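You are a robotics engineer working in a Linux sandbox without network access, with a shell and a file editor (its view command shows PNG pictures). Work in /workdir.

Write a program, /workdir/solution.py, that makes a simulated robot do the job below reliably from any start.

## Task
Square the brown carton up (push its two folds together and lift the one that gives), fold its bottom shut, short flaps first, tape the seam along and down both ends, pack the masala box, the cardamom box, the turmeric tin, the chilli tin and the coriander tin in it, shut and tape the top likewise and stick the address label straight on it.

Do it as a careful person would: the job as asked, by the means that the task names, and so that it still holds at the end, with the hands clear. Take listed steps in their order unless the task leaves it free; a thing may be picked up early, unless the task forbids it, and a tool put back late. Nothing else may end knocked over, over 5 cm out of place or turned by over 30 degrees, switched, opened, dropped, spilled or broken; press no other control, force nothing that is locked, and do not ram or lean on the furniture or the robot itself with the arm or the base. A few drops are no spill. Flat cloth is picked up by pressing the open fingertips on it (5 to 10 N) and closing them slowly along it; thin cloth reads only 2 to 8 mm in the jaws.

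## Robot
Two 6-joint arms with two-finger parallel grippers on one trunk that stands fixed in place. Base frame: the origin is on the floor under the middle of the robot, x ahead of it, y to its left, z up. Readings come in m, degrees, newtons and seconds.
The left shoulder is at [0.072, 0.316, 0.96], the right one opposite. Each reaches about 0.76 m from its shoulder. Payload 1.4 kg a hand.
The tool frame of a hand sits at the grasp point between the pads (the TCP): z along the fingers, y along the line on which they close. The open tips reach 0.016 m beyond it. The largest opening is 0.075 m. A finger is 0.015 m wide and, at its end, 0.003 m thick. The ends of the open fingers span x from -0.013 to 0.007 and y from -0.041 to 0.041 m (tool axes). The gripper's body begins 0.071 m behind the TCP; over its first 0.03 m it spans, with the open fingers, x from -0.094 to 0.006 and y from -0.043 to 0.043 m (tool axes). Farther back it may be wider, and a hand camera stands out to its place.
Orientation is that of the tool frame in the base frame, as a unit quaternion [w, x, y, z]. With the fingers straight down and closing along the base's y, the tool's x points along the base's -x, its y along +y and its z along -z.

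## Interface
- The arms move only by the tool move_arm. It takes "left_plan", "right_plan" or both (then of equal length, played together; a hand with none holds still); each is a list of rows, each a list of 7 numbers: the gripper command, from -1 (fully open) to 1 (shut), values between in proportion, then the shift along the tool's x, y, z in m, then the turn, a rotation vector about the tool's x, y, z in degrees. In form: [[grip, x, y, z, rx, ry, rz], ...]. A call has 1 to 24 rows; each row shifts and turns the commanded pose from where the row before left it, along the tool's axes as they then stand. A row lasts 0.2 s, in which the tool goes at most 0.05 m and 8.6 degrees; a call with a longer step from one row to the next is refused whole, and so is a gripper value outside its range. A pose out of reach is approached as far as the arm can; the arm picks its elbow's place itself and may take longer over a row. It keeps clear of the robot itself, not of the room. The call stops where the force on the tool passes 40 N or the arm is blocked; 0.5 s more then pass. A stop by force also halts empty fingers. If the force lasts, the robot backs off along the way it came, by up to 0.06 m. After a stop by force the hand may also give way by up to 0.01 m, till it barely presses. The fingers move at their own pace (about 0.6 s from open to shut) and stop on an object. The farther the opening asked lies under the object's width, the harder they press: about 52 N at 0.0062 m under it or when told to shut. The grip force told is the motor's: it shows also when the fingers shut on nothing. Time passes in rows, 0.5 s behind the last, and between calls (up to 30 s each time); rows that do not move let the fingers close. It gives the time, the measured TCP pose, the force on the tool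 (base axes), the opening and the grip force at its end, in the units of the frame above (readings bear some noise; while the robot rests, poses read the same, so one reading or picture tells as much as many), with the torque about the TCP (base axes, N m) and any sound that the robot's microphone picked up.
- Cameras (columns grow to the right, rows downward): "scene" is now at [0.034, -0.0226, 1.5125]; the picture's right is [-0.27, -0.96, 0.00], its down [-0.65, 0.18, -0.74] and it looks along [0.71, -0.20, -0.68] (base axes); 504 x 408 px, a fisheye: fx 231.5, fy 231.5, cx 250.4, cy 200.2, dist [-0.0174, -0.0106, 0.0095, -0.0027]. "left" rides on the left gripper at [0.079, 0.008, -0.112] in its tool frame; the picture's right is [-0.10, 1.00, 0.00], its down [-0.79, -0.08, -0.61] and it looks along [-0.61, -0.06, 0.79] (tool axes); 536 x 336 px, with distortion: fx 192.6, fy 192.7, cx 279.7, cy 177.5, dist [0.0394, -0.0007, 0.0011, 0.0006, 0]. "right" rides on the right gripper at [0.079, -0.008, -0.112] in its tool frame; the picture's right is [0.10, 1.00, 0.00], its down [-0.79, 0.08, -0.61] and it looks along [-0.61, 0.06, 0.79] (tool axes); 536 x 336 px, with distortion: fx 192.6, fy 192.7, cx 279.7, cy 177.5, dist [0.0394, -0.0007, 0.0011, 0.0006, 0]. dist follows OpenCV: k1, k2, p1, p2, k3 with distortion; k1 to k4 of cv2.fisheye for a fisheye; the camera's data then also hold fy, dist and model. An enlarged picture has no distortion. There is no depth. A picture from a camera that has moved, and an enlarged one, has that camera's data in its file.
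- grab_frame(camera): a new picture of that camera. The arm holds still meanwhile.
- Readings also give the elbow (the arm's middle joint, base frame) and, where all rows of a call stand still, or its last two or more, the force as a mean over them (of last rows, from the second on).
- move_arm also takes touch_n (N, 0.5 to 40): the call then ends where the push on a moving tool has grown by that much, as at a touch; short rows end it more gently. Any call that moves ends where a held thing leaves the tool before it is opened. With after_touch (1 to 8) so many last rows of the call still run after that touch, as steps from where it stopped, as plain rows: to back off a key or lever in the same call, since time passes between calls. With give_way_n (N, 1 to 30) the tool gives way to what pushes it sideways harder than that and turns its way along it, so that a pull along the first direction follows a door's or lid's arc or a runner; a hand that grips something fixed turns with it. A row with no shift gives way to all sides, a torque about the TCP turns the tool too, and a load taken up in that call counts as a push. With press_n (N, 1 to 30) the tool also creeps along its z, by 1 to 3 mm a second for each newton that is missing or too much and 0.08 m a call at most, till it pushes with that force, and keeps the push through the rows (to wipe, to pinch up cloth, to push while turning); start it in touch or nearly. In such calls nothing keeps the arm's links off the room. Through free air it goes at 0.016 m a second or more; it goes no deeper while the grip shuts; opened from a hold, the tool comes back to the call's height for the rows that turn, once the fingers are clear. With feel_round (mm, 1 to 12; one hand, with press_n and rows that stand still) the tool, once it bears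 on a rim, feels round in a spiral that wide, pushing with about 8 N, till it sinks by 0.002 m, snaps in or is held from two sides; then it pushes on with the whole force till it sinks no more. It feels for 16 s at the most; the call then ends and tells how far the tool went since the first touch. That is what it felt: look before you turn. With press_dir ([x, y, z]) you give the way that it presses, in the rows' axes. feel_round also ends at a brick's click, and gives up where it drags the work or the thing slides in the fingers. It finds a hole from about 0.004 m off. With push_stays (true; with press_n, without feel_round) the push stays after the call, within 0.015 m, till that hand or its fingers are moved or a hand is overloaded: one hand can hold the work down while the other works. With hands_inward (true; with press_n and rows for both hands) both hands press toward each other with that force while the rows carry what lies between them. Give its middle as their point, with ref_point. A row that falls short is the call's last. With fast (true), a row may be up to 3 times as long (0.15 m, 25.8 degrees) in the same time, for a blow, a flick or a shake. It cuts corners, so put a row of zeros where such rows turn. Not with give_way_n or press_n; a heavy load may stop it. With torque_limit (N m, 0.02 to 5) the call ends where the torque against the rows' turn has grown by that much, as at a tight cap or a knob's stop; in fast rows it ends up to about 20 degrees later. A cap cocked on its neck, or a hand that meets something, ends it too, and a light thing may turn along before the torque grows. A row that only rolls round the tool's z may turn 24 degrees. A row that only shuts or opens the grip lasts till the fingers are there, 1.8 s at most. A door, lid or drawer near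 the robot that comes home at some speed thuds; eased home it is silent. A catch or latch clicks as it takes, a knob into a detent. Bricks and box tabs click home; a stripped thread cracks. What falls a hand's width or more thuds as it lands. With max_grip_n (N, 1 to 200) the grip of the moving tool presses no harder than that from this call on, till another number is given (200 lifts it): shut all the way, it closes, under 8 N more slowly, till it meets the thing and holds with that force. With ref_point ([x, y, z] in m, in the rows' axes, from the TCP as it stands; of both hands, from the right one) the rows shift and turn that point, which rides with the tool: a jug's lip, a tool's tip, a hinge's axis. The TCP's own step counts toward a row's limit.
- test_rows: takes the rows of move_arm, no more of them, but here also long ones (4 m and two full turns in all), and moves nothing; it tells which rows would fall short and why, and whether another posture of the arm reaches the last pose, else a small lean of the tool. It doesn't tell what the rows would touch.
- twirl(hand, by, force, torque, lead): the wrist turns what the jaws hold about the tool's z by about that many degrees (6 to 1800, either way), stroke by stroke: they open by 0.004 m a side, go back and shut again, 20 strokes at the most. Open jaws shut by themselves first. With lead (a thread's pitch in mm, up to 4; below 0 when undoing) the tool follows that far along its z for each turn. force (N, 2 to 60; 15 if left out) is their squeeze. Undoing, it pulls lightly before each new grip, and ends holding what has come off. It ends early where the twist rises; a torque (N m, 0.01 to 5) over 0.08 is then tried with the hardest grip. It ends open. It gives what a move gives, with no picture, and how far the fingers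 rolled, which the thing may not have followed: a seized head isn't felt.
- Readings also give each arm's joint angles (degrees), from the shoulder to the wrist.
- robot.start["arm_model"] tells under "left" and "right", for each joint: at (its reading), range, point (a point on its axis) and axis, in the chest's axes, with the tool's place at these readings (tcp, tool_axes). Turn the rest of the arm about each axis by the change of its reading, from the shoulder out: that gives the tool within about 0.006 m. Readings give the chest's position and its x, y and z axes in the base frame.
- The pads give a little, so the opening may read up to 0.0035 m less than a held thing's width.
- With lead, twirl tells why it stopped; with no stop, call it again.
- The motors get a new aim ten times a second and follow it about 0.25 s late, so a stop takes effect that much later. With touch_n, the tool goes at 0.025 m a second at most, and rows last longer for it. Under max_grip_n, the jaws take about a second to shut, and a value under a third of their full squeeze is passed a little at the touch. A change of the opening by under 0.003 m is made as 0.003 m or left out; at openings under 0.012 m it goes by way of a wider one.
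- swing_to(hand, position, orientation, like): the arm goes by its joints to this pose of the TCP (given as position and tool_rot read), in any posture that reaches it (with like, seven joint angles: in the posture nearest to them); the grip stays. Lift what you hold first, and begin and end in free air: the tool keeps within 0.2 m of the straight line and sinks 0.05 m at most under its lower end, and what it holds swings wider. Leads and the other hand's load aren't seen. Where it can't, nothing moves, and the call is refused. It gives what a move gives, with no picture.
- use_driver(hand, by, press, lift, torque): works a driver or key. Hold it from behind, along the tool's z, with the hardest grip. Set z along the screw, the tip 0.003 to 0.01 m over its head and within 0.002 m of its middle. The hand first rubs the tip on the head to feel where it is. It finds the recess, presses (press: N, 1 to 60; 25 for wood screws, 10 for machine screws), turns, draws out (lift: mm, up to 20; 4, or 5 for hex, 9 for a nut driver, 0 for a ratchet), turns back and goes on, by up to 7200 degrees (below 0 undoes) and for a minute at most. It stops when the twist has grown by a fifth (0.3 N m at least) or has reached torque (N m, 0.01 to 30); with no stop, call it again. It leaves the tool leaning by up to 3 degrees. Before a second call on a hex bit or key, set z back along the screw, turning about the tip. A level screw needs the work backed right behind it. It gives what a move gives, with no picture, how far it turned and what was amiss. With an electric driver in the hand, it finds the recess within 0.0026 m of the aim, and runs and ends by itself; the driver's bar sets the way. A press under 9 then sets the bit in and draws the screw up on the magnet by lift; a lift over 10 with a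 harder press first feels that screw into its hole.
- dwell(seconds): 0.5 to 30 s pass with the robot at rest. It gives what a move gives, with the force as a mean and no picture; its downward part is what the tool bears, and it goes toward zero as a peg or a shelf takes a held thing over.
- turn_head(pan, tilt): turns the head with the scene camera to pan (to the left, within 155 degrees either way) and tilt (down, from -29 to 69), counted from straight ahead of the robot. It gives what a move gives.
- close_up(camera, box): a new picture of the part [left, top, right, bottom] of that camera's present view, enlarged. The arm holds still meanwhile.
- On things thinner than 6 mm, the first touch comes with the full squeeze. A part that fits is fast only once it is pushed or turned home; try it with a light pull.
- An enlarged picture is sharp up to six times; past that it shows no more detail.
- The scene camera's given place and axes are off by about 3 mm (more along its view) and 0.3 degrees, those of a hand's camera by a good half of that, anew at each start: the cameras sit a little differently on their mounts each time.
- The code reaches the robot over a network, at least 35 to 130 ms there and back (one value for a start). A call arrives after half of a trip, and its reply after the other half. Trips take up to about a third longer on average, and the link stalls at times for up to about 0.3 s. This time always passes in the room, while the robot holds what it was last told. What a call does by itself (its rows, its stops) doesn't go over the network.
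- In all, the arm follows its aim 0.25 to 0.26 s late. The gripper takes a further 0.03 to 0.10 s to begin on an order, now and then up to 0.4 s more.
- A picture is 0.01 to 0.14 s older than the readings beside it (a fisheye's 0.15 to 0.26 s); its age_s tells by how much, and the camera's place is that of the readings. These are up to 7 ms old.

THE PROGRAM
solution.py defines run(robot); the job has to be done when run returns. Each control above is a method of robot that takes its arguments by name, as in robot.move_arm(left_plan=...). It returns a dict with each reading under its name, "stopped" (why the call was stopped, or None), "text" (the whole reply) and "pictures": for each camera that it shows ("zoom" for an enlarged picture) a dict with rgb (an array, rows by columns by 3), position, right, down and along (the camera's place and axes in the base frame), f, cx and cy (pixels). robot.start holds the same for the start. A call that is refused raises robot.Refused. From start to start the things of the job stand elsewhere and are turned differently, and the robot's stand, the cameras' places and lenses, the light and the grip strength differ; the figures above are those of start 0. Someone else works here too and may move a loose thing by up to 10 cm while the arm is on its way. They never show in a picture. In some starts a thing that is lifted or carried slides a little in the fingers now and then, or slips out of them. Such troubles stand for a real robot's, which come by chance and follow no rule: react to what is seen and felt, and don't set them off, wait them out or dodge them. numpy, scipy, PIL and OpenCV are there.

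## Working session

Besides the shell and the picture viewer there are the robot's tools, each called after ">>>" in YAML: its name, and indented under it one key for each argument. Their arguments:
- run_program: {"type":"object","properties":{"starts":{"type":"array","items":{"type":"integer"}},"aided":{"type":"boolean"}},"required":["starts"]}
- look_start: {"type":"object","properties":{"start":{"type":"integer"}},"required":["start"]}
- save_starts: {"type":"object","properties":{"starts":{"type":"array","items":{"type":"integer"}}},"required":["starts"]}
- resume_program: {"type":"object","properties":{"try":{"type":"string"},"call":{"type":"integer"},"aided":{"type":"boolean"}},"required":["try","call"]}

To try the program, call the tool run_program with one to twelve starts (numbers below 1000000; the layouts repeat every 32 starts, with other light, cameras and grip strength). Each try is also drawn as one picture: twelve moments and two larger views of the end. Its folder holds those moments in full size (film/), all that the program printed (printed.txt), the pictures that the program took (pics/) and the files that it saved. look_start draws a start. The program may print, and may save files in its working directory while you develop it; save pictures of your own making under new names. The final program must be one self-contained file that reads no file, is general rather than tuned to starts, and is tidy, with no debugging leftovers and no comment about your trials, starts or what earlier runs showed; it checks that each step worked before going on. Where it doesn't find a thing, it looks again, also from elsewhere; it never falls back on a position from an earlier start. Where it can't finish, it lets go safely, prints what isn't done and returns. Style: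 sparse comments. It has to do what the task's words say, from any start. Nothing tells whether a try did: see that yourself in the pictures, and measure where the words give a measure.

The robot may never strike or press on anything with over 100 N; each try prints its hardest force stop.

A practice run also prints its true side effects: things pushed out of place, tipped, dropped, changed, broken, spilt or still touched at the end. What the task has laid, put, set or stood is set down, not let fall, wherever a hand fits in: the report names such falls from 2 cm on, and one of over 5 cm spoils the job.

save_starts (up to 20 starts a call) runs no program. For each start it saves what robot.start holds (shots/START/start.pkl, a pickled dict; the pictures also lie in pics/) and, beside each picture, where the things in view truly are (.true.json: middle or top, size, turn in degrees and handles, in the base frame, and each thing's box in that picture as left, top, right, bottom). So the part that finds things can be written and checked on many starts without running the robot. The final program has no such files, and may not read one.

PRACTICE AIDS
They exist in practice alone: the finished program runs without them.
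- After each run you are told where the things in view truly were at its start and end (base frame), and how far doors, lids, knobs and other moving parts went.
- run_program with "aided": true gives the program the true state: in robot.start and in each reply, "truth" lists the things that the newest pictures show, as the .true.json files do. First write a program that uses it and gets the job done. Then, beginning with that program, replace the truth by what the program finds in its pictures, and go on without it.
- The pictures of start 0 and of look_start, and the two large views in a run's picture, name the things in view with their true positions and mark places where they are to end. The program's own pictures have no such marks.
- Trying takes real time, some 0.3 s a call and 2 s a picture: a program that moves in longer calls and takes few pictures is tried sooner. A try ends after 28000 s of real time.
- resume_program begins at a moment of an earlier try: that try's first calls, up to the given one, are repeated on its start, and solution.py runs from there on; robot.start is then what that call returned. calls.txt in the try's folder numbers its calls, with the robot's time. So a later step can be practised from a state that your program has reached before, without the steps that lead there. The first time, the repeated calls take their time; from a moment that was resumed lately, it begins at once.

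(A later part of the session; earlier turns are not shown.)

```bash
cd /workdir; ls; wc -l dev/*.py | tail -80; cat upto; cat sm; cat lg1
```

```text
__pycache__
dev
lg
lg1
mont.py
pics
runs
shots
sm
solution.py
start0
   394 dev/base.py
   125 dev/dbg.py
     3 dev/e1.py
     5 dev/e2.py
     9 dev/e3.py
    12 dev/ed.py
  1384 dev/job.py
    27 dev/lay.py
    10 dev/off.py
    13 dev/offjob.py
     9 dev/offsee.py
   393 dev/see.py
    14 dev/t24.py
     6 dev/t25.py
    23 dev/t26.py
    23 dev/t27.py
    20 dev/t28.py
     5 dev/t29.py
    11 dev/t30.py
    22 dev/t31.py
    17 dev/t32.py
    11 dev/t33.py
    11 dev/t34.py
     7 dev/t35.py
    10 dev/t36.py
    12 dev/t37.py
    13 dev/t38.py
    11 dev/t39.py
    17 dev/t40.py
    27 dev/t41.py
    11 dev/t42.py
     8 dev/t43.py
     5 dev/t44.py
    14 dev/t45.py
    12 dev/t46.py
    15 dev/t47.py
    16 dev/t48.py
    23 dev/t49.py
    14 dev/t50.py
    18 dev/t51.py
    14 dev/tapes.py
  2794 total
#!/bin/bash
# usage: sm RUN : troubles of each try
for d in /workdir/runs/$1_*; do echo "## ${d##*/}"; grep "UPSET\|AGAIN\|TIGHT\|^==\|STOP\|FAILED\|POSTURE [uo][pn][s ]\|thud\|^fetch\|out of reach" $d/log.txt | grep -v "as much as was asked\|^ *\[t=[0-9.]*\] STOP.*held thing left" | sed 's/ t=[0-9]* cpu.*//; s/^== /=/; s/ @/@/; s/stopped in row//; s/the force on the tool passed its limit/force/; s/approached as far as the arm can//; s/(the readings.*//; s/; the commanded.*//; s/  */ /g' | cut -c1-125 | tr '\n' ';' | sed 's/=survey[^;]*;//'; echo; done
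#!/bin/bash
# usage: lg1 RUN START [from pattern] [lines]
sed -n "/${3:-.}/,\$p" /workdir/runs/$1_start$2/log.txt | sed 's/array//g; s/np.float64//g; s/brown carton /bc /g; s/=-0/=0/g; s/  */ /g; s/(the readings.*//' | cut -c1-170 | head -${4:-60}cat: upto: No such file or directory
```

```bash
cd /workdir/dev; cat base.py
```

```text
from contextlib import suppress
from functools import lru_cache, partial

import numpy as np
import cv2
from scipy.spatial.transform import Rotation as Rot
from scipy.optimize import least_squares

TABLE = 0.74
X, Y, Z = np.eye(3)
SWEEP = np.array([1.0, 1.0, 0.8, 0.5, 0.5, 0.3])
STIFFNESS = np.array([350.0, 350.0, 350.0, 10.0, 11.0, 10.0])


def vec(*a):
    return np.array(a, float)


def unit(v):
    v = np.asarray(v, float)
    return v / np.linalg.norm(v)


def rot(axis, deg):
    return Rot.from_rotvec(unit(axis) * np.radians(deg)).as_matrix()


def turn_between(Ra, Rb):
    return Rot.from_matrix(Ra.T @ Rb).as_rotvec(degrees=True)


def tool(z, x):
    """Tool frame with the fingers along z and the camera on the side of x."""
    z = unit(z)
    x = unit(np.asarray(x, float) - z * np.dot(x, z))
    return np.column_stack([x, np.cross(z, x), z])


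def down(yaw=0.0):
    return rot(Z, yaw) @ tool(-Z, -X)


def wrap(a, period=360.0):
    return (a + period / 2) % period - period / 2


def heading(v):
    return np.degrees(np.arctan2(v[1], v[0]))


def sincos(deg):
    return np.sin(np.radians(deg)), np.cos(np.radians(deg))


def yawed(deg):
    s, c = sincos(deg)
    return np.array([[c, -s, 0], [s, c, 0], [0, 0, 1.0]])


def lifted(p, z):
    return vec(p[0], p[1], z)


class Chain:
    def __init__(self, model, chest, side):
        used = [0, 1, 3, 4, 5, 6]
        self.side = side
        self.at = np.radians(np.array(model['at'])[used])
        self.limits = np.radians(np.array(model['range'])[used])
        self.points = np.array(model['point'])[used] + chest
        self.axes = np.array([unit(a) for a in np.array(model['axis'])[used]])
        self.cross = [np.cross(np.eye(3), a) for a in self.axes]
        self.tcp = np.array(model['tcp']) + chest
        self.R = Rot.from_matrix(np.array(model['tool_axes']).T).as_matrix()
        self.level = [v[0] for v in self.fk(np.radians([[0, 0, 90, 0, 90, 0]]))]
        self.base = lifted(self.level[2][0], 0)

    def fk(self, Q):
        """Tool positions and orientations, and the joints' points and axes, for rows of joint angles."""
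        R, t, P, A = np.tile(np.eye(3), (len(Q), 1, 1)), np.zeros((len(Q), 3)), [], []
        for i in range(6):
            P.append(R @ self.points[i] + t)
            A.append(R @ self.axes[i])
            a, K = (Q[:, i] - self.at[i])[:, None, None], self.cross[i]
            R = R @ (np.eye(3) + np.sin(a) * K + (1 - np.cos(a)) * (K @ K))
            t = P[-1] - R @ self.points[i]
        return R @ self.tcp + t, R @ self.R, np.stack(P, 1), np.stack(A, 1)

    def ik(self, p, R):
        """Joint angles for one or many poses, and their margin in degrees to the limits (below 0: out of reach)."""
        tcp, flat, (_, shoulder, elbow, knuckle, wrist, _), _ = self.level
        wrist, fore, upper = lifted(wrist, knuckle[2]), knuckle - elbow, elbow[2] - shoulder[2]
        M = R @ flat.T
        w = p + M @ (wrist - tcp) - self.base
        swing = np.arctan2(w[..., 1], w[..., 0])
        c, s = np.cos(swing), np.sin(swing)
        aside = M[..., 1, :] * c[..., None] - M[..., 0, :] * s[..., None]
        pitch = np.arctan2(-M[..., 2, 0], M[..., 0, 0] * c + M[..., 1, 0] * s)
        link, long = wrist[0] - knuckle[0], np.hypot(fore[0], fore[2])
        out = np.hypot(w[..., 0], w[..., 1]) - link * np.cos(pitch) - shoulder[0] + self.base[0]
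        up = w[..., 2] + link * np.sin(pitch) - shoulder[2]
        bend = np.arccos(np.clip((out ** 2 + up ** 2 - upper ** 2 - long ** 2) / (2 * upper * long), -1, 1))
        q2 = np.arctan2(out, up) - np.arctan2(long * np.sin(bend), upper + long * np.cos(bend))
        q3 = bend + np.arctan2(fore[2], fore[0])
        q = np.stack([-self.side * swing, q2, q3, pitch - q2 - q3 + np.pi / 2, np.pi / 2 + self.side * np.arcsin(np.clip(aside[..., 0], -1, 1)),
                      self.side * np.arctan2(aside[..., 2], aside[..., 1])], -1)
        margin = np.minimum(q - self.limits[:, 0], self.limits[:, 1] - q).min(-1)
        return q, np.degrees(np.minimum(margin, 0.5 * bend - 0.12))


class Arm:
    def __init__(self, name, start):
        self.name = name
        self.side = 1 if name == 'left' else -1
        self.chain = Chain(start['arm_model'][name], np.array(start['chest position']), self.side)
        self.let_go()
        self.read(start)
        self.resync()
        self.grip = 1.0 if self.squeeze > 5 else opening(self.gap)

    def read(self, r):
        n = self.name
        w, x, y, z = r[n + '_tool_rot']
        self.p = np.array(r[n + '_position'])
        self.R = Rot.from_quat([x, y, z, w]).as_matrix()
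        self.q = np.radians(np.array(r[n + '_joint angles'])[[0, 1, 3, 4, 5, 6]])
        self.force = np.array(r.get(n + '_mean force', r[n + '_contact_force']))
        self.torque = np.array(r[n + '_wrist_torque'])
        self.gap = r[n + '_finger_gap']
        self.squeeze = r[n + '_gripper_force']

    @property
    def tip(self):
        return self.p + 0.016 * self.R[:, 2]

    def let_go(self):
        self.load, self.put_back = np.zeros((0, 4)), None

    def resync(self):
        self.cp, self.cR = self.sent = self.p, self.R
        self.trim, self.twist = np.zeros(3), np.eye(3)

    def balls(self, Q, gap, loaded=True):
        """Centres and radii of balls that cover arm, hand and load, for rows of joint angles."""
        p, R, P, A = self.chain.fk(np.atleast_2d(Q))
        hand = np.vstack([hand_spheres(gap), self.load[:None if loaded else 0]])
        joints = (p + R @ vec(-0.044, 0, -0.185), P[:, 3], P[:, 2], P[:, 1])
        links = [np.linspace(a, b, n, axis=1) for a, b, n in zip(joints, joints[1:], (3, 7, 7))]
        motor = joints[0] + 0.062 * self.side * A[:, 4]
        centres = np.concatenate([p[:, None] + hand[:, :3] @ R.transpose(0, 2, 1), motor[:, None], *links], axis=1)
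        return centres, np.r_[hand[:, 3], np.full(18, 0.038)]

    def loaded(self, p, R, *pushes):
        """The command under which the soft arm rests at p, R while it exerts each (force, at point)."""
        q = self.chain.ik(p, R)[0][None]
        p0, _, P, A = (v[0] for v in self.chain.fk(q))
        tau = sum(np.cross(A, at - P) @ force for force, at in pushes)
        p1, R1, _, _ = self.chain.fk(q + tau / STIFFNESS)
        return p + p1[0] - p0, R1[0]

    def margin(self, p, R):
        return self.chain.ik(p, R)[1]

    def leant(self, p, R, margin=5):
        """R with the fingers leant outward as far as the arm needs to reach p."""
        leans = Rot.from_rotvec(np.arange(0, 60, 1.5)[:, None] * unit(np.cross(p - self.chain.base, Z)), degrees=True).as_matrix() @ R
        return leans[np.argmax(self.margin(p, leans) > margin)]


def opening(gap):
    return float(np.clip(1 - 2 * gap / 0.075, -1, 1))


def subdivided(ways, step, turn):
    """Ways of equal length, filled in so that no row of any of them shifts or turns too far."""
    full = [[way[0]] for way in ways]
    for k in range(1, len(ways[0])):
        legs = [(way[k][0] - way[k - 1][0], turn_between(way[k - 1][1], way[k][1])) for way in ways]
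        n = max(1, *(int(np.ceil(max(np.linalg.norm(d) / step, np.linalg.norm(r) / turn) - 1e-6)) for d, r in legs))
        for rows, way, (d, r) in zip(full, ways, legs):
            (p, R, _), grip = way[k - 1], way[k][2]
            rows += [(p + d * s, R @ Rot.from_rotvec(r * s, degrees=True).as_matrix(), grip) for s in np.arange(1, n + 1) / n]
    return full


class Upset(Exception):
    """A step went wrong in a way that another try may mend."""


class Body:
    def __init__(self, robot):
        self.robot = robot
        self.L, self.R = Arm('left', robot.start), Arm('right', robot.start)
        self.last = robot.start
        self.heard = []
        self.blocks = {'table': [(vec(0.7, 0, TABLE - 0.1), np.eye(3), vec(1.0, 2.0, 0.2))],
                       'trunk': [(vec(-0.03, 0, 1.1), np.eye(3), vec(0.1, 0.12, 1.0)), (vec(0.04, 0, 0.875), np.eye(3), vec(0.232, 0.824, 0.03))]}
        self.dice = np.random.default_rng(0)

    def take(self, r):
        if 'left_position' in r:
            self.L.read(r)
            self.R.read(r)
            self.last = r
            self.heard += str(r.get('heard', '')).split(', ')
        return r

    def move(self, paths, step=0.035, turn=7.5, rest=0, strict=True, **options):
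        """Plays waypoints (position, orientation, grip) of one or both arms in step. Tells why it stopped, if it did."""
        wanted, ways = {}, []
        for a, way in paths.items():
            wanted[a] = (a.cp, a.cR, a.grip)
            ways.append([(*a.sent, a.grip)])
            for k in range(max(len(w) for w in paths.values())):
                p, R, g = (old if new is None else new for old, new in zip(wanted[a], (*way[min(k, len(way) - 1)], None, None)))
                wanted[a] = (p, a.leant(p, R, 0), g)
                ways[-1].append((p + a.trim, a.twist @ wanted[a][1], g))
        ways = [[way[0]] + [(p, a.leant(p, R, 0), g) for p, R, g in way[1:]] for a, way in zip(paths, subdivided(ways, step, turn))]
        ways = dict(zip(paths, subdivided(ways, 0.049, 8.5)))
        rows = {a: [[float(v) for v in (g, *(R0.T @ (p - p0)), *turn_between(R0, R))] for (p0, R0, _), (p, R, g) in zip(way, way[1:])]
                + [[float(way[-1][2])] + [0.0] * 6] * rest for a, way in ways.items()}
        total = len(next(iter(rows.values())))
        size = int(np.ceil(total / np.ceil(total / 24)))
        for i in range(0, total, size):
            r = self.take(self.robot.move_arm(**{a.name + '_plan': rows[a][i:i + size] for a in paths}, **options))
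            why = r['stopped'] or next((k for k in r if 'out of reach' in k), None)
            if why:
                for a in paths:
                    a.resync()
                    a.grip = rows[a][i][0]
                lost = [a for a in (self.L, self.R) if 'left the tool' in why and a.name + ' hand' in why and len(a.load)]
                for a in lost:
                    a.let_go()
                if strict or lost:
                    raise Upset(why)
                return why
        for a in paths:
            a.cp, a.cR, a.grip = np.array(wanted[a][0]), np.array(wanted[a][1]), wanted[a][2]
            a.sent = ways[a][-1][:2]
        return None

    def settle(self, *arms, pose=None, within=0.002):
        """Trims the commands till the soft arms read the wanted poses."""
        for _ in range(3):
            off = {a: pose or (a.cp, a.cR) for a in arms}
            off = {a: (p, R) for a, (p, R) in off.items()
                   if np.linalg.norm(p - a.p) > within or np.linalg.norm(turn_between(a.R, R)) > 1.2}
            if not off:
                return
            for a, (p, R) in off.items():
                a.trim = a.trim + p - a.p
                a.twist = a.twist @ R @ a.R.T
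            self.move({a: [(None,)] for a in off}, rest=1)

    def feel(self, poses, way, start=0.008, most=0.014):
        """Moves the hands in small steps along way till each bears on something. Tells how far beyond its pose that is."""
        self.move({a: [(p - start * way, *more)] for a, (p, *more) in poses.items()}, step=0.014)
        going = list(poses)
        for depth in np.arange(0.005 - start, most + 0.003, 0.005):
            before = {a: a.p for a in going}
            self.move({a: [(poses[a][0] + depth * way,)] for a in going}, rest=1)
            going = [a for a in going if (a.p - before[a]) @ way > 0.0022]
            if not going:
                break
        return {a: (a.p - poses[a][0]) @ way for a in poses}

    def other(self, arm):
        return self.R if arm is self.L else self.L

    def room(self, arm, Q, gap, beside=None, ignore=()):
        """How far the arm stays from the things and from the other arm, for rows of joint angles."""
        c, r = arm.balls(Q, gap)
        blocks = [k for name, ks in self.blocks.items() if name not in ignore for k in ks]
        least = np.min([(outside(c, *k) - r).min(1) for k in blocks], axis=0)
        other = self.other(arm)
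        c2, r2 = other.balls(other.q if beside is None else beside, other.gap)
        return np.min([least, apart(c, r, c2, r2), apart(c[:, :-17], r[:-17], c[:, -5:], r[-5:])], axis=0)

    def route(self, arm, goal, gap, wide=0.028):
        """Joint corners of a short way to the goal that keeps off everything known."""
        ends = np.array([arm.q, goal])
        tight = self.room(arm, ends, gap) - 0.004
        tips = arm.chain.fk(ends)[0]

        def lack(way):
            Q = np.vstack([np.linspace(a, b, 2 + int(np.abs(b - a).max() / 0.07)) for a, b in zip(way, way[1:])])
            near = np.linalg.norm(arm.chain.fk(Q)[0][:, None] - tips, axis=2)
            return (np.minimum(wide, (tight + 0.2 * near).min(1)) - self.room(arm, Q, gap)).max()

        def cost(way):
            return 400 * max(lack(way), 0) + sum(np.linalg.norm((b - a) * SWEEP) for a, b in zip(way, way[1:]))

        if lack(ends) <= 0:
            return ends
        low, high = (arm.chain.limits + vec(0.12, -0.12)).T
        lifts = [np.radians([0, -a, -e, 0, 0, 0]) for a in (0, 10, 25) for e in (0, 15, 30)]
        ways = [np.array([ends[0], *np.clip(ends + d, low, high), ends[1]]) for d in lifts]
        best, way = min(((cost(w), w) for w in ways), key=lambda cw: cw[0])
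        for k in range(400):
            if k >= 40 and k % 20 == 0 and lack(way) <= 0.001:
                break
            trial = way.copy()
            moved = self.dice.choice([[1, 0], [0, 1], [1, 1]])[:, None] * self.dice.normal(0, self.dice.choice([0.05, 0.15, 0.4]), 6)
            trial[1:3] = np.clip(trial[1:3] + moved, low, high)
            c = cost(trial)
            if c < best:
                best, way = c, trial
        return way

    def travel(self, goals, **options):
        """Takes arms through free air to poses (position, orientation and grip, if that changes)."""
        for a, (p, R, *grip) in goals.items():
            R = a.leant(p, R, 0)
            gap = max(a.gap, 0.0375 * (1 - grip[0])) if grip else a.gap
            for last in (False, True):
                way = self.route(a, a.chain.ik(p, R)[0], gap)
                Q = np.vstack([np.linspace(u, v, 2 + int(np.abs(v - u).max() / 0.17))[1:] for u, v in zip(way, way[1:])])
                a.trim, a.twist = np.zeros(3), np.eye(3)
                poses = list(zip(*a.chain.fk(Q)[:2]))[:-1] + [(p, R)]
                why = self.move({a: [(*w, *grip) for w in poses]}, strict=last, **{'step': 0.045, 'turn': 8.4, **options})
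                if not why:
                    break
                if 'out of reach' not in why:
                    raise Upset(why)

    def go(self, arm, p=None, R=None, grip=None, **options):
        return self.move({arm: [(p, R, grip)]}, **options)

    def play(self, *way, **options):
        return self.move({a: [poses[a] for poses in way] for a in way[0]}, **options)


class View:
    def __init__(self, pic):
        self.rgb = np.asarray(pic['rgb'])
        self.o = np.array(pic['position'], float)
        self.R = Rot.from_matrix(np.column_stack([pic['right'], pic['down'], pic['along']])).as_matrix()
        self.K = np.array([[pic['f'], 0, pic['cx']], [0, pic.get('fy', pic['f']), pic['cy']], [0, 0, 1.0]])
        self.fisheye = pic.get('model') == 'fisheye'
        self.dist = np.array(pic.get('dist', np.zeros(5)), float)

    def project(self, points):
        c = (np.asarray(points, float) - self.o) @ self.R
        flat = c.reshape(-1, 3)
        k = self.dist
        if self.fisheye:
            r = np.hypot(flat[:, 0], flat[:, 1]) + 1e-12
            t = np.arctan2(r, flat[:, 2])
            s = t * (1 + k[0] * t ** 2 + k[1] * t ** 4 + k[2] * t ** 6 + k[3] * t ** 8) / r
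            u, v = flat[:, 0] * s, flat[:, 1] * s
        else:
            x, y = (flat[:, :2] / np.maximum(flat[:, 2:], 1e-3)).T
            r2 = np.minimum(x * x + y * y, 9.0)
            s = 1 + k[0] * r2 + k[1] * r2 ** 2
            u = x * s + 2 * k[2] * x * y + k[3] * (r2 + 2 * x * x)
            v = y * s + k[2] * (r2 + 2 * y * y) + 2 * k[3] * x * y
        uv = np.stack([u * self.K[0, 0] + self.K[0, 2], v * self.K[1, 1] + self.K[1, 2]], -1)
        return uv.reshape(c.shape[:-1] + (2,))

    def rays(self, uv):
        uv = np.asarray(uv, float)
        undo = cv2.fisheye.undistortPoints if self.fisheye else cv2.undistortPoints
        n = undo(uv.reshape(-1, 1, 2), self.K, self.dist).reshape(-1, 2)
        return (np.c_[n, np.ones(len(n))] @ self.R.T).reshape(uv.shape[:-1] + (3,))

    def on_plane(self, uv, z):
        d = self.rays(uv)
        return self.o + d * (z - self.o[2]) / d[..., 2:]


@lru_cache(64)
def hand_spheres(gap):
    """Rows of x, y, z, radius in the tool frame."""
    s = []
    for z, thick in ((0.013, 0.003), (0.004, 0.006), (-0.008, 0.009), (-0.022, 0.013), (-0.038, 0.019), (-0.055, 0.026)):
        r, back = thick / 2, -0.005 - 1.26 * (0.015 - z)
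        for x in np.linspace(0.006 - r, back + r, 2 + int(-back / 0.015)):
            s += [(x, side * (gap / 2 + r), z, r) for side in (-1, 1)]
    s += [(x, y, -0.083, 0.012) for x in np.linspace(-0.085, -0.006, 6) for y in np.linspace(-0.035, 0.035, 5)]
    s += [(-0.044, 0, z, 0.032) for z in (-0.115, -0.14, -0.165)]
    s += [(0.08, 0, -0.125, 0.019), (0.055, 0, -0.13, 0.013), (0.03, 0, -0.13, 0.013), (0.005, 0, -0.13, 0.013)]
    return np.array(s)


def apart(centres, radii, others, sizes):
    """The least gap between two sets of balls, for each row."""
    d = (centres ** 2).sum(2)[:, :, None] + (others ** 2).sum(2)[:, None] - 2 * centres @ others.transpose(0, 2, 1)
    return (np.sqrt(np.maximum(d, 0)) - radii[:, None] - sizes).min((1, 2))


def outside(points, middle, axes, size):
    """Signed distance of points from a block."""
    d = np.abs((points - middle) @ axes) - np.asarray(size) / 2
    return np.linalg.norm(np.maximum(d, 0), axis=-1) + np.minimum(d.max(-1), 0)
```

```bash
cd /workdir/dev; cat see.py
```

```text
LENGTH, WIDTH, HEIGHT, FLAP = 0.22, 0.15, 0.101, 0.076
BLUE = vec(86, 103, 117)
PACKET, TIN = vec(0.085, 0.048, 0.036), vec(0.054, 0.054, 0.041)
GOODS = {'masala box': (PACKET, 13, 29, 0.47), 'cardamom box': (PACKET, 155, 192, 0.37), 'turmeric tin': (TIN, 39, 56, 0.56),
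         'chilli tin': (TIN, -14, 12, 0.48), 'coriander tin': (TIN, 66, 125, 0.3)}
LABEL = vec(0.114, 0.076, 0.0)
LABEL_Z = TABLE + 0.075
CORNERS = np.array([[i, j, k] for i in (-0.5, 0.5) for j in (-0.5, 0.5) for k in (-0.5, 0.5)])
RING = np.array([[np.cos(a) / 2, np.sin(a) / 2, k] for a in np.linspace(0, 2 * np.pi, 20, endpoint=False) for k in (-0.5, 0.5)])


def placed(parts, pose, z=TABLE):
    """Point sets of a thing's convex parts, taken from its own frame to the pose x, y, yaw."""
    return [p @ yawed(pose[2]).T + (pose[0], pose[1], z) for p in parts]


class Picture(View):
    """A view whose colours are balanced on the table's blue."""

    def __init__(self, pic, blue=None, mount=np.zeros(6)):
        super().__init__(pic)
        self.o, self.R = self.o + mount[:3], Rot.from_rotvec(mount[3:]).as_matrix() @ self.R
        self.blue = self.table_colour() if blue is None else blue
        rgb = (cv2.GaussianBlur(self.rgb, (0, 0), 0.7) * (BLUE / self.blue)).astype(np.float32)
        self.hue, self.sat, self.val = cv2.split(cv2.cvtColor(rgb / 255, cv2.COLOR_RGB2HSV))
        r, g, b = cv2.split(np.log(rgb + 4))
        self.warm = r - b
        tint = np.log(BLUE + 4)
        off = np.hypot(r - b - tint[0] + tint[2], 1.5 * (g - b - tint[1] + tint[2]))
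        self.table = (np.clip(1.9 - off / 0.11, 0, 1) * (self.val > 0.14)).astype(np.float32)
        self.free = np.ones(self.val.shape, np.float32)

    def cover(self, centres, radii):
        """Leaves out of all fits what these balls hide."""
        for c, r in zip(centres, radii):
            if (c - self.o) @ self.R[:, 2] > 0.02:
                rim = self.project(c + 2 * r * (RING[::2] * (1, 1, 0)) @ tool(c - self.o, self.R[:, 1]).T)
                cv2.fillConvexPoly(self.free, np.clip(rim, -5000, 5000).astype(np.int32), 0)

    def ignore(self, other, mask):
        """Leaves out of all fits what the mask marks in another picture from the same place."""
        h, w = self.free.shape
        uv = other.project(self.o + self.rays(np.stack(np.meshgrid(np.arange(0, w, 3), np.arange(0, h, 3)), -1) + 1))
        self.free *= 1 - cv2.resize(cv2.remap(mask.astype(np.float32), uv.astype(np.float32), None, cv2.INTER_LINEAR), (w, h))
        return self

    def table_colour(self):
        h, w = self.rgb.shape[:2]
        u = self.project([(x, y, TABLE) for x in np.arange(0.33, 0.86, 0.01) for y in np.arange(-0.58, 0.62, 0.01)
                          if (vec(x, y, TABLE) - self.o) @ self.R[:, 2] > 0.05]).astype(int)
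        u = u[(u >= 0).all(1) & (u < (w, h)).all(1)]
        seen = cv2.blur(self.rgb, (3, 3))[u[:, 1], u[:, 0]] + 1.0
        seen = seen[seen[:, 1] > 0.7 * np.median(seen[:, 1])]
        cold = seen[:, 2] / seen[:, 0]
        return np.median(seen[cold > 0.9 * np.percentile(cold, 80)], 0)

    def coloured(self, low, high, sat):
        return ((self.hue - low) % 360 < high - low) & (self.sat > sat) & (self.val > 0.13)

    def card(self):
        """Speaks for cardboard (1) or for bare table (-1) at each pixel."""
        return (np.clip(self.warm / 0.12 - 1, 0, 1) * self.coloured(18, 65, 0.1) - self.table).astype(np.float32)

    def mask(self, parts):
        mask = np.zeros(self.rgb.shape[:2], np.uint8)
        for part in parts:
            cv2.fillConvexPoly(mask, cv2.convexHull(np.clip(self.project(part) * 16, -1e5, 1e5).astype(np.int32)), 1, shift=4)
        return mask

    def total(self, score, parts):
        mask = self.mask(parts)
        return cv2.mean(score, mask)[0] * cv2.countNonZero(mask)

    def share(self, score, parts):
        return cv2.mean(score.astype(np.float32), self.mask(parts) & (self.free > 0))[0]

    def fit(self, score, shape, guesses, steps, rounds=5, keep=1):
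        """The parameters whose outline takes in the most score, sought from the best few guesses."""
        score = score.astype(np.float32) * self.free
        moves = np.diag(steps)[np.array(steps) > 0]
        moves = [*moves, *(0.7 * (a + s * b) for i, a in enumerate(moves[:4]) for b in moves[:i] for s in (-1, 1))]

        def climb(best, x, size):
            for _ in range(12):
                before = best
                for d in (s * size * m for m in moves for s in (-1, 1)):
                    if (g := self.total(score, shape(x + d))) > best:
                        best, x = g, x + d
                if best == before:
                    break
            return best, x

        found = [(self.total(score, shape(g)), np.array(g, float)) for g in guesses]
        for k in range(rounds):
            found = [climb(*f, 0.5 ** k) for f in sorted(found, key=lambda f: -f[0])[:1 if k else keep]]
        return found[0][1]

    def blobs(self, mask, z, join=5):
        """Area in square metres and place of each patch of the mask, if it lies level at height z; the largest first."""
        grown = cv2.dilate(mask.astype(np.uint8), np.ones((join, join), np.uint8))
        count, index = cv2.connectedComponents(grown)
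        found = []
        for k in np.flatnonzero(np.bincount(index[mask], minlength=count) > 12):
            uv = np.argwhere((index == k) & mask)[:, ::-1]
            p = self.on_plane(uv.mean(0), z)
            if self.rays(uv.mean(0))[2] < 0:
                d = p - self.o
                found.append((len(uv) * (d @ self.R[:, 2]) ** 3 / self.K[0, 0] ** 2 / -d[2], p))
        return sorted(found, key=lambda k: -k[0])


PLATE = (0.156, -0.0745, 0.412, -0.409, 0.89)


def find_mount(pic):
    """The head camera's error in place and turn, from the edges of the robot's own base plate."""
    front, back, left, right, z = PLATE
    marks = [((x, y, z), d) for x, d in ((front, X), (back, -X)) for y in np.linspace(-0.39, 0.39, 36) if x > 0 or abs(y) > 0.12]
    marks += [((x, y, z), d) for y, d in ((left, Y), (right, -Y)) for x in np.linspace(-0.066, 0.148, 28)]
    at, out = (np.array(m) for m in zip(*(m for m in marks if pic.free[tuple(pic.project(m[0]).astype(int)[::-1])])))
    k = np.arange(-0.022, 0.0221, 0.0005)
    uv = pic.project(at[:, None] + k[:, None] * out[:, None]).astype(np.float32)
    line = cv2.remap(pic.rgb.astype(np.float32).sum(2), uv, None, cv2.INTER_LINEAR)
    rise = np.clip(line[:, 12:] - line[:, :-12], 0.01, None) ** 4
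    rays = at + out * (rise @ k[6:-6] / rise.sum(1))[:, None] - pic.o

    def misses(m):
        d, o = Rot.from_rotvec(m[3:]).apply(rays), pic.o + m[:3]
        off = ((o + d * (z - o[2]) / d[:, 2:] - at) * out).sum(1) / 0.0008
        return np.r_[np.sign(off) * np.sqrt(np.log1p(off ** 2)), m / (0.003, 0.003, 0.004, 0.004, 0.004, 0.004)]

    return least_squares(misses, np.zeros(6), x_scale=0.003).x


def find_table(pic):
    """The table's front edge, its right and left ends, and the foot of the card that stands on it."""
    xs, ys = np.arange(0.1, 1.2, 0.004), np.arange(-1.0, 1.0, 0.004)
    uv = pic.project(np.stack([*np.meshgrid(xs, ys, indexing='ij'), np.full((len(xs), len(ys)), TABLE)], -1))
    top = cv2.remap((pic.table * (pic.val > 0.25)).astype(np.float32), uv.astype(np.float32), None, cv2.INTER_LINEAR) > 0.5
    index = cv2.connectedComponents(cv2.morphologyEx(top.astype(np.uint8), cv2.MORPH_OPEN, np.ones((3, 3), np.uint8)))[1]
    top = index == np.bincount(index[index > 0]).argmax()
    front, back = xs[top.sum(1) > 70][[0, -1]]
    right, left = ys[top.sum(0) > 50][[0, -1]]
    seen_to = (top * xs[:, None]).max(0)
    hidden = (seen_to < back - 0.08) & (ys > right + 0.1) & (ys < left - 0.1)
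    if hidden.sum() < 20:
        return front + 0.005, right, left, (back, 0.0, 0.01)
    foot = np.percentile(seen_to[hidden], 40)
    return front + 0.005, right, left, (foot, *ys[hidden & (seen_to < foot + 0.045)][[0, -1]])


def goods_shape(name, pose, base=TABLE):
    size = GOODS[name][0]
    return placed([(RING if size is TIN else CORNERS) * size], pose, base + size[2] / 2)


def goods_colour(pic, name):
    """Where its colour shows, where that cannot be shaded cardboard, and what speaks for or against it at each pixel."""
    own = pic.coloured(*GOODS[name][1:])
    sure = own & ~(pic.coloured(24, 39, 0) & (pic.sat < 0.66))
    return own, sure, np.where(own, 1.3 + 0.7 * sure, 0.7 * (pic.val > 0.3) - 1.4 * pic.table - 1.2 * pic.coloured(29, 48, 0.3) * (pic.sat < 0.62))


def find_goods(pic, name, where):
    """Pose of a packet or tin that stands on the table at a place that where accepts."""
    (own, _, score), packet = goods_colour(pic, name), GOODS[name][0] is PACKET
    found = []
    for area, p in [k for k in pic.blobs(own, TABLE + 0.025, 9) if 0.0002 < k[0] < 0.009 and where(k[1])][:4]:
        guesses = [(*p[:2], a) for a in (range(0, 180, 15) if packet else [0])]
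        pose = pic.fit(score, lambda x: goods_shape(name, x), guesses, (0.008, 0.008, 10 * packet))
        found.append((pic.share(score, goods_shape(name, pose)), pose))
    fits, pose = max(found, key=lambda k: k[0], default=(0, None))
    return pose if fits > 0.45 else None


def find_goods_near(pic, name, pose, base=TABLE):
    """How far it is from where it should be, across the line of sight, and how far it is turned."""
    score = goods_colour(pic, name)[2]
    across = tool(lifted(pose, base + 0.02) - pic.o, pic.R[:, 0])[:, :2]

    def shape(x):
        return [goods_shape(name, pose + (0, 0, x[2]), base)[0] + across @ x[:2]]

    x = pic.fit(score, shape, [(a, b, 0) for a in (-0.015, 0, 0.015) for b in (-0.015, 0, 0.015)], (0.006, 0.006, 6 * (GOODS[name][0] is PACKET)), 4)
    if DEBUG: print(name, x.round(3), round(pic.share(score, shape(x)), 2))  #D
    return (across @ x[:2], x[2]) if pic.share(score, shape(x)) > 0.45 else None


def find_held(pic, name, near, base):
    score = goods_colour(pic, name)[2]
    guesses = [near + (x, y, 0) for x in (-0.012, 0, 0.012) for y in (-0.012, 0, 0.012)]
    pose = pic.fit(score, lambda x: goods_shape(name, x, base), guesses, (0.005, 0.005, 0), 3)
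    return pose if pic.share(score, goods_shape(name, pose, base)) > 0.45 else None


def find_packed(pic, name, box, rim):
    """Pose of a thing in the open carton, of which only a part may show."""
    (_, sure, score), packet = goods_colour(pic, name), GOODS[name][0] is PACKET
    mouth = pic.mask(placed([CORNERS * (LENGTH - 0.006, WIDTH - 0.006, 0)], box, rim))
    blobs = [p for area, p in pic.blobs(sure & (mouth > 0), TABLE + 0.04, 3) if area > 0.0003]
    if blobs:
        guesses = [(*(p[:2] + (x, y)), box[2] + a) for p in blobs[:3] for x in (-0.02, 0) for y in (-0.015, 0.015) for a in (0, 45, 90, 135)[:1 + 3 * packet]]
        return pic.fit(np.minimum(score, 2 * sure + 0.3) * mouth, lambda x: goods_shape(name, x, TABLE + 0.007), guesses, (0.008, 0.008, 8 * packet), 4, 2)


DEBUG = False  #D
GUN_RED = [RING * (0.071, 0.071, 0.002) + (0.037, 0.0085, 0.056), CORNERS * (0.124, 0.022, 0.021) + (-0.0897, -0.0178, 0.029)]
GUN_ROLL = [RING * (0.11, 0.11, 0.048) + (0.037, 0.0085, 0.029)]


def find_gun(pic, where, guesses=None):
    red, roll = pic.coloured(-14, 14, 0.5), pic.coloured(20, 48, 0.58)
    score = red - 0.5 * pic.table - 0.5 * roll
    guesses = guesses or [(*(p - yawed(a) @ part.mean(0))[:2], a) for area, p in pic.blobs(red, TABLE + 0.05)[:4] if area > 0.001 and where(p)
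                          for part in GUN_RED for a in range(0, 360, 8)]
    if guesses:
        pose = pic.fit(score, lambda x: placed(GUN_RED, x), guesses, (0.008, 0.008, 4))
        if pic.share(score, placed(GUN_RED, pose)) > 0.4:
            return pose


def gun_red(pic):
    return pic.coloured(-16, 14, 0.45) & (pic.free > 0)


def find_grip(pic, p, R, grip):
    """The hand's new grip on the gun, whose handle has slid or tipped between the pads."""
    score = np.where(gun_red(pic), 1, -1.0 * (pic.val > 0.16))

    def slid(x):
        return grip[0] + (x[0], 0, x[1]), rot(Y, x[2]) @ grip[1]

    def shape(x):
        at, Q = slid(x)
        return [p + (part - at) @ Q @ R.T for part in GUN_RED]

    x = pic.fit(score, shape, [(d, 0, a) for d in np.arange(-0.1, 0.03, 0.02) for a in range(-40, 41, 10)], (0.006, 0.003, 3), 4, 3)
    print('grip', (1000 * x[:2]).round(), x[2].round(1))  #D
    return slid(x)


def find_label(pic, where):
    """Pose of the label on its feeder; the yaw points from its free end into the feeder."""
    white = (pic.val > 0.5) & (pic.sat < 0.2)
    dark = (pic.val < 0.32) & (pic.sat < 0.3)
    score = cv2.morphologyEx(white.astype(np.uint8), cv2.MORPH_CLOSE, np.ones((5, 5), np.uint8)) * 1.5 - 0.5
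    guesses = [(*p[:2], a) for area, p in pic.blobs(white, LABEL_Z) if 0.003 < area < 0.012 and where(p) for a in range(0, 180, 10)]
    if guesses:
        pose = pic.fit(score, lambda x: placed([CORNERS * LABEL], x, LABEL_Z), guesses, (0.006, 0.006, 4))
        if pic.share(score, placed([CORNERS * LABEL], pose, LABEL_Z)) > 0.5:
            ends = [pic.share(dark, placed([CORNERS * (0.02, 0.1, 0) + s * 0.072 * X], pose, LABEL_Z)) for s in (1, -1)]
            return vec(*pose[:2], wrap(pose[2] + 180 * (ends[1] > ends[0] + 0.2 or pose[2] > 90 and ends[0] < ends[1] + 0.2)))


FLAT = [CORNERS * (HEIGHT + 2 * FLAP, LENGTH + WIDTH - 0.002, 0.004) + 0.006 * Z]


def find_flat(pic, where):
    """Pose of the flat carton; with yaw 0 the fold that lifts is on the right."""
    score = pic.card() - 1.5 * pic.coloured(0, 60, 0.62)
    guesses = [(*p[:2], a) for area, p in pic.blobs(score > 0.5, TABLE) if area > 0.03 and where(p) for a in range(-90, 90, 10)]
    if guesses:
        pose = pic.fit(score, lambda x: placed(FLAT, x), guesses, (0.016, 0.016, 5), 6)
        slots = [min(pic.share(pic.val, placed([CORNERS * (0.05, 0.003, 0) + (x, y, 0.01)], pose)) for y in s * np.arange(0.023, 0.048, 0.002))
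                 for s in (1, -1) for x in (-0.09, 0.09)]
        if pic.share(score, placed(FLAT, pose)) > 0.4:
            return vec(*pose[:2], wrap(pose[2] + 180 * (sum(slots[2:]) < 0.85 * sum(slots[:2]))))


def tube_shape(pose):
    """The carton on its long wall, with the short walls raised by pose[3]; x, y and yaw are those that it had when flat."""
    s, c = sincos(pose[3])
    ends = ((LENGTH + WIDTH) / 2, (WIDTH - LENGTH) / 2)
    return placed([np.array([(x, y - up * WIDTH * c + 0.0015 * np.sign(y), up * (WIDTH * s + 0.004))
                             for x in (-HEIGHT / 2 - FLAP, HEIGHT / 2 + FLAP) for y in ends for up in (0, 1)])], pose)


def carton_places(pic, score, z, near):
    return [p for area, p in pic.blobs(score * pic.free > 0.5, z)[:2] if area > 0.01 and np.linalg.norm(p[:2] - near[:2]) < 0.3]


def find_tube(pic, near):
    score = pic.card() - 1.5 * pic.coloured(0, 60, 0.62)
    places = [near, *(p + d * Y for p in carton_places(pic, score, TABLE + 0.05, near) for d in (-0.06, -0.03, 0))]
    guesses = [(*p[:2], near[2] + turn, a) for p in places for turn in (-10, 0, 10) for a in range(2, 100, 14)]
    pose = pic.fit(score, lambda x: tube_shape((*x[:3], min(x[3], 100))), guesses, (0.012, 0.012, 4, 6))
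    return pose if pic.share(score, tube_shape(pose)) > 0.5 else None


def box_shape(pose, rim):
    """The standing carton: x, y, yaw, its shear, and how far the flaps lean in (short left and right, long far and near)."""
    long, short = (LENGTH / 2 + 0.002) * X, yawed(-pose[3]) @ Y * -(WIDTH / 2 + 0.002)
    parts = [] if rim > TABLE + 0.15 else [np.array([i * long + j * short for i in (-1, 1) for j in (-1, 1)])]
    for angle, middle, half in zip(pose[4:], (long, -long, short, -short), (short, -short, -long, long)):
        s, c = sincos(min(angle, 90))
        lean, top = FLAP * (c * Z - s * unit(np.cross(Z, half))), (rim - TABLE) * Z
        parts.append(np.array([middle + k * half + h for k in (-1, 1) for h in (0 * Z, top)]))
        parts.append(np.array([middle + k * half + top + h for k in (-0.98, 0.98) for h in (0 * Z, lean)]))
    return placed(parts, pose)


def carton_score(pic):
    return (2 * np.clip(pic.card(), 0, 1) - np.clip(pic.val / 0.15 - 0.6, 0, 1) - 2 * pic.coloured(-20, 18, 0.5)).astype(np.float32)


def upended_shape(pose):
    """The carton on its end, open toward the robot."""
    return placed([CORNERS * (FLAP + HEIGHT, WIDTH + 0.004, LENGTH + 0.004)], pose, TABLE + LENGTH / 2)


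def find_upended(pic, near):
    score = carton_score(pic)
    guesses = [(*p[:2], near[2] + turn) for p in (near, *carton_places(pic, score, TABLE + 0.15, near)) for turn in range(-40, 41, 10)]
    pose = pic.fit(score, upended_shape, guesses, (0.012, 0.012, 5))
    return pose if pic.share(score, upended_shape(pose)) > 0.5 else None


def find_box(pic, near, rim, flaps, span=45):
    score = carton_score(pic)
    loose = max(flaps) < 35 and rim > TABLE + 0.15
    places = [near, *carton_places(pic, score, (rim + TABLE) / 2 + 0.02, near)]
    guesses = [(*p[:2], near[2] + turn, shear, *flaps) for p in places for turn in range(-span, span + 1, 15) for shear in (0, -30, 30)[:1 + 2 * loose]]
    pose = pic.fit(score, lambda x: box_shape(x, rim), guesses, (0.012, 0.012, 5, 6 * loose, 0, 0, 0, 0), 3, 1 + span // 15)
    pose = pic.fit(score, lambda x: box_shape(x, rim), [pose], (0.004, 0.004, 2, 2 * loose, *(10 * (a < 60) for a in flaps)), 4)
    pose[2] = near[2] + wrap(pose[2] - near[2], 180)
    return pose if pic.share(score, box_shape(pose, rim)) > 0.5 else None


def flaps_raised(pic, pose, rim):
    """How much cardboard shows where each long flap would stick out, if it had sprung back."""
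    shut, far, near = (pic.mask(box_shape((*pose, 0, 90, 90, *flaps), rim)) for flaps in ((90, 90), (47, 90), (90, 47)))
    around = (cv2.dilate(shut, np.ones((7, 7), np.uint8)) == 0) * pic.free
    return [(np.clip(pic.card(), 0, 1) * around * up).sum() / ((around * up).sum() + 20) for up in (far, near)]


def tape_along(pic, pose, rim):
    """How much richer in colour the seam is than the flaps beside it, at seven places."""
    def colour(s, w):
        return pic.share(pic.sat, placed([CORNERS * (0.02, 0.016, 0) + (s, w, 0.003)], pose, rim))

    return np.array([colour(s, 0) - (colour(s, 0.055) + colour(s, -0.055)) / 2 for s in np.linspace(-0.098, 0.098, 7)])


def evenly_lit(pic, parts):
    dark, bright = np.percentile(pic.val[pic.mask(parts) > 0], (20, 90))
    return dark > 0.8 * bright


def find_label_near(pic, near):
    """Middle of the label at close range, where its size tells how far off it is."""
    score = 2.0 * cv2.morphologyEx(((pic.val > 0.45) & (pic.sat < 0.2)).astype(np.uint8), cv2.MORPH_CLOSE, np.ones((9, 9), np.uint8)) - 1
    middle = lifted(near, LABEL_Z)

    def shape(x):
        return [placed([CORNERS * LABEL], x, LABEL_Z)[0] + x[3] * unit(middle - pic.o)]

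    x = pic.fit(score, shape, [(*near, 0)], (0.006, 0.006, 4, 0.01))
    if pic.share(score, shape(x)) > 0.75 and abs(wrap(x[2] - near[2])) < 12:
        return shape(x)[0].mean(0)


def label_shape(edge, yaw, slope, droop):
    """The label leads off from the middle of its held edge at that slope, and bends down by droop."""
    s, c = sincos(slope + droop * (1 - np.linspace(0.93, 0.07, 7) ** 3))
    spine = np.vstack([np.zeros(3), np.cumsum(np.c_[c, 0 * c, -s], 0) * LABEL[0] / 7])
    return placed([np.array([p + k * LABEL[1] * Y for p in pair for k in (-0.5, 0.5)]) for pair in zip(spine, spine[1:])], (*edge[:2], yaw), edge[2])


def paper(pic):
    """Speaks for the printed label or for the carton at each pixel."""
    white = cv2.morphologyEx(((pic.val > 0.42) & (pic.sat < 0.24) & (pic.table < 0.1)).astype(np.uint8), cv2.MORPH_CLOSE, np.ones((7, 7), np.uint8))
    return np.where(white, 1, -np.abs(pic.card()))


def find_held_label(pic, edge, yaw):
    """The middle of the held edge, and the yaw."""
    score = paper(pic)

    def shape(x):
        return label_shape(edge + (*x[:2], 0), yaw + x[2], *x[3:])

    x = pic.fit(score, shape, [(a, b, 0, 16, 35) for a in (-0.012, 0, 0.012) for b in (-0.012, 0, 0.012)], (0.004, 0.004, 3, 6, 8))
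    print('held label', x.round(3), pic.share(score, shape(x)))  #D
    return vec(*(edge[:2] + x[:2]), yaw + x[2]) if pic.share(score, shape(x)) > 0.5 else None


def find_stuck_label(pic, near, z):
    score = paper(pic)
    guesses = [near + (x, y, a) for x in (-0.03, 0, 0.03) for y in (-0.03, 0, 0.03) for a in (-15, 0, 15)]
    pose = pic.fit(score, lambda x: placed([CORNERS * LABEL], x, z), guesses, (0.008, 0.008, 4))
    return pose, pic.share(score, placed([CORNERS * LABEL], pose, z))
```

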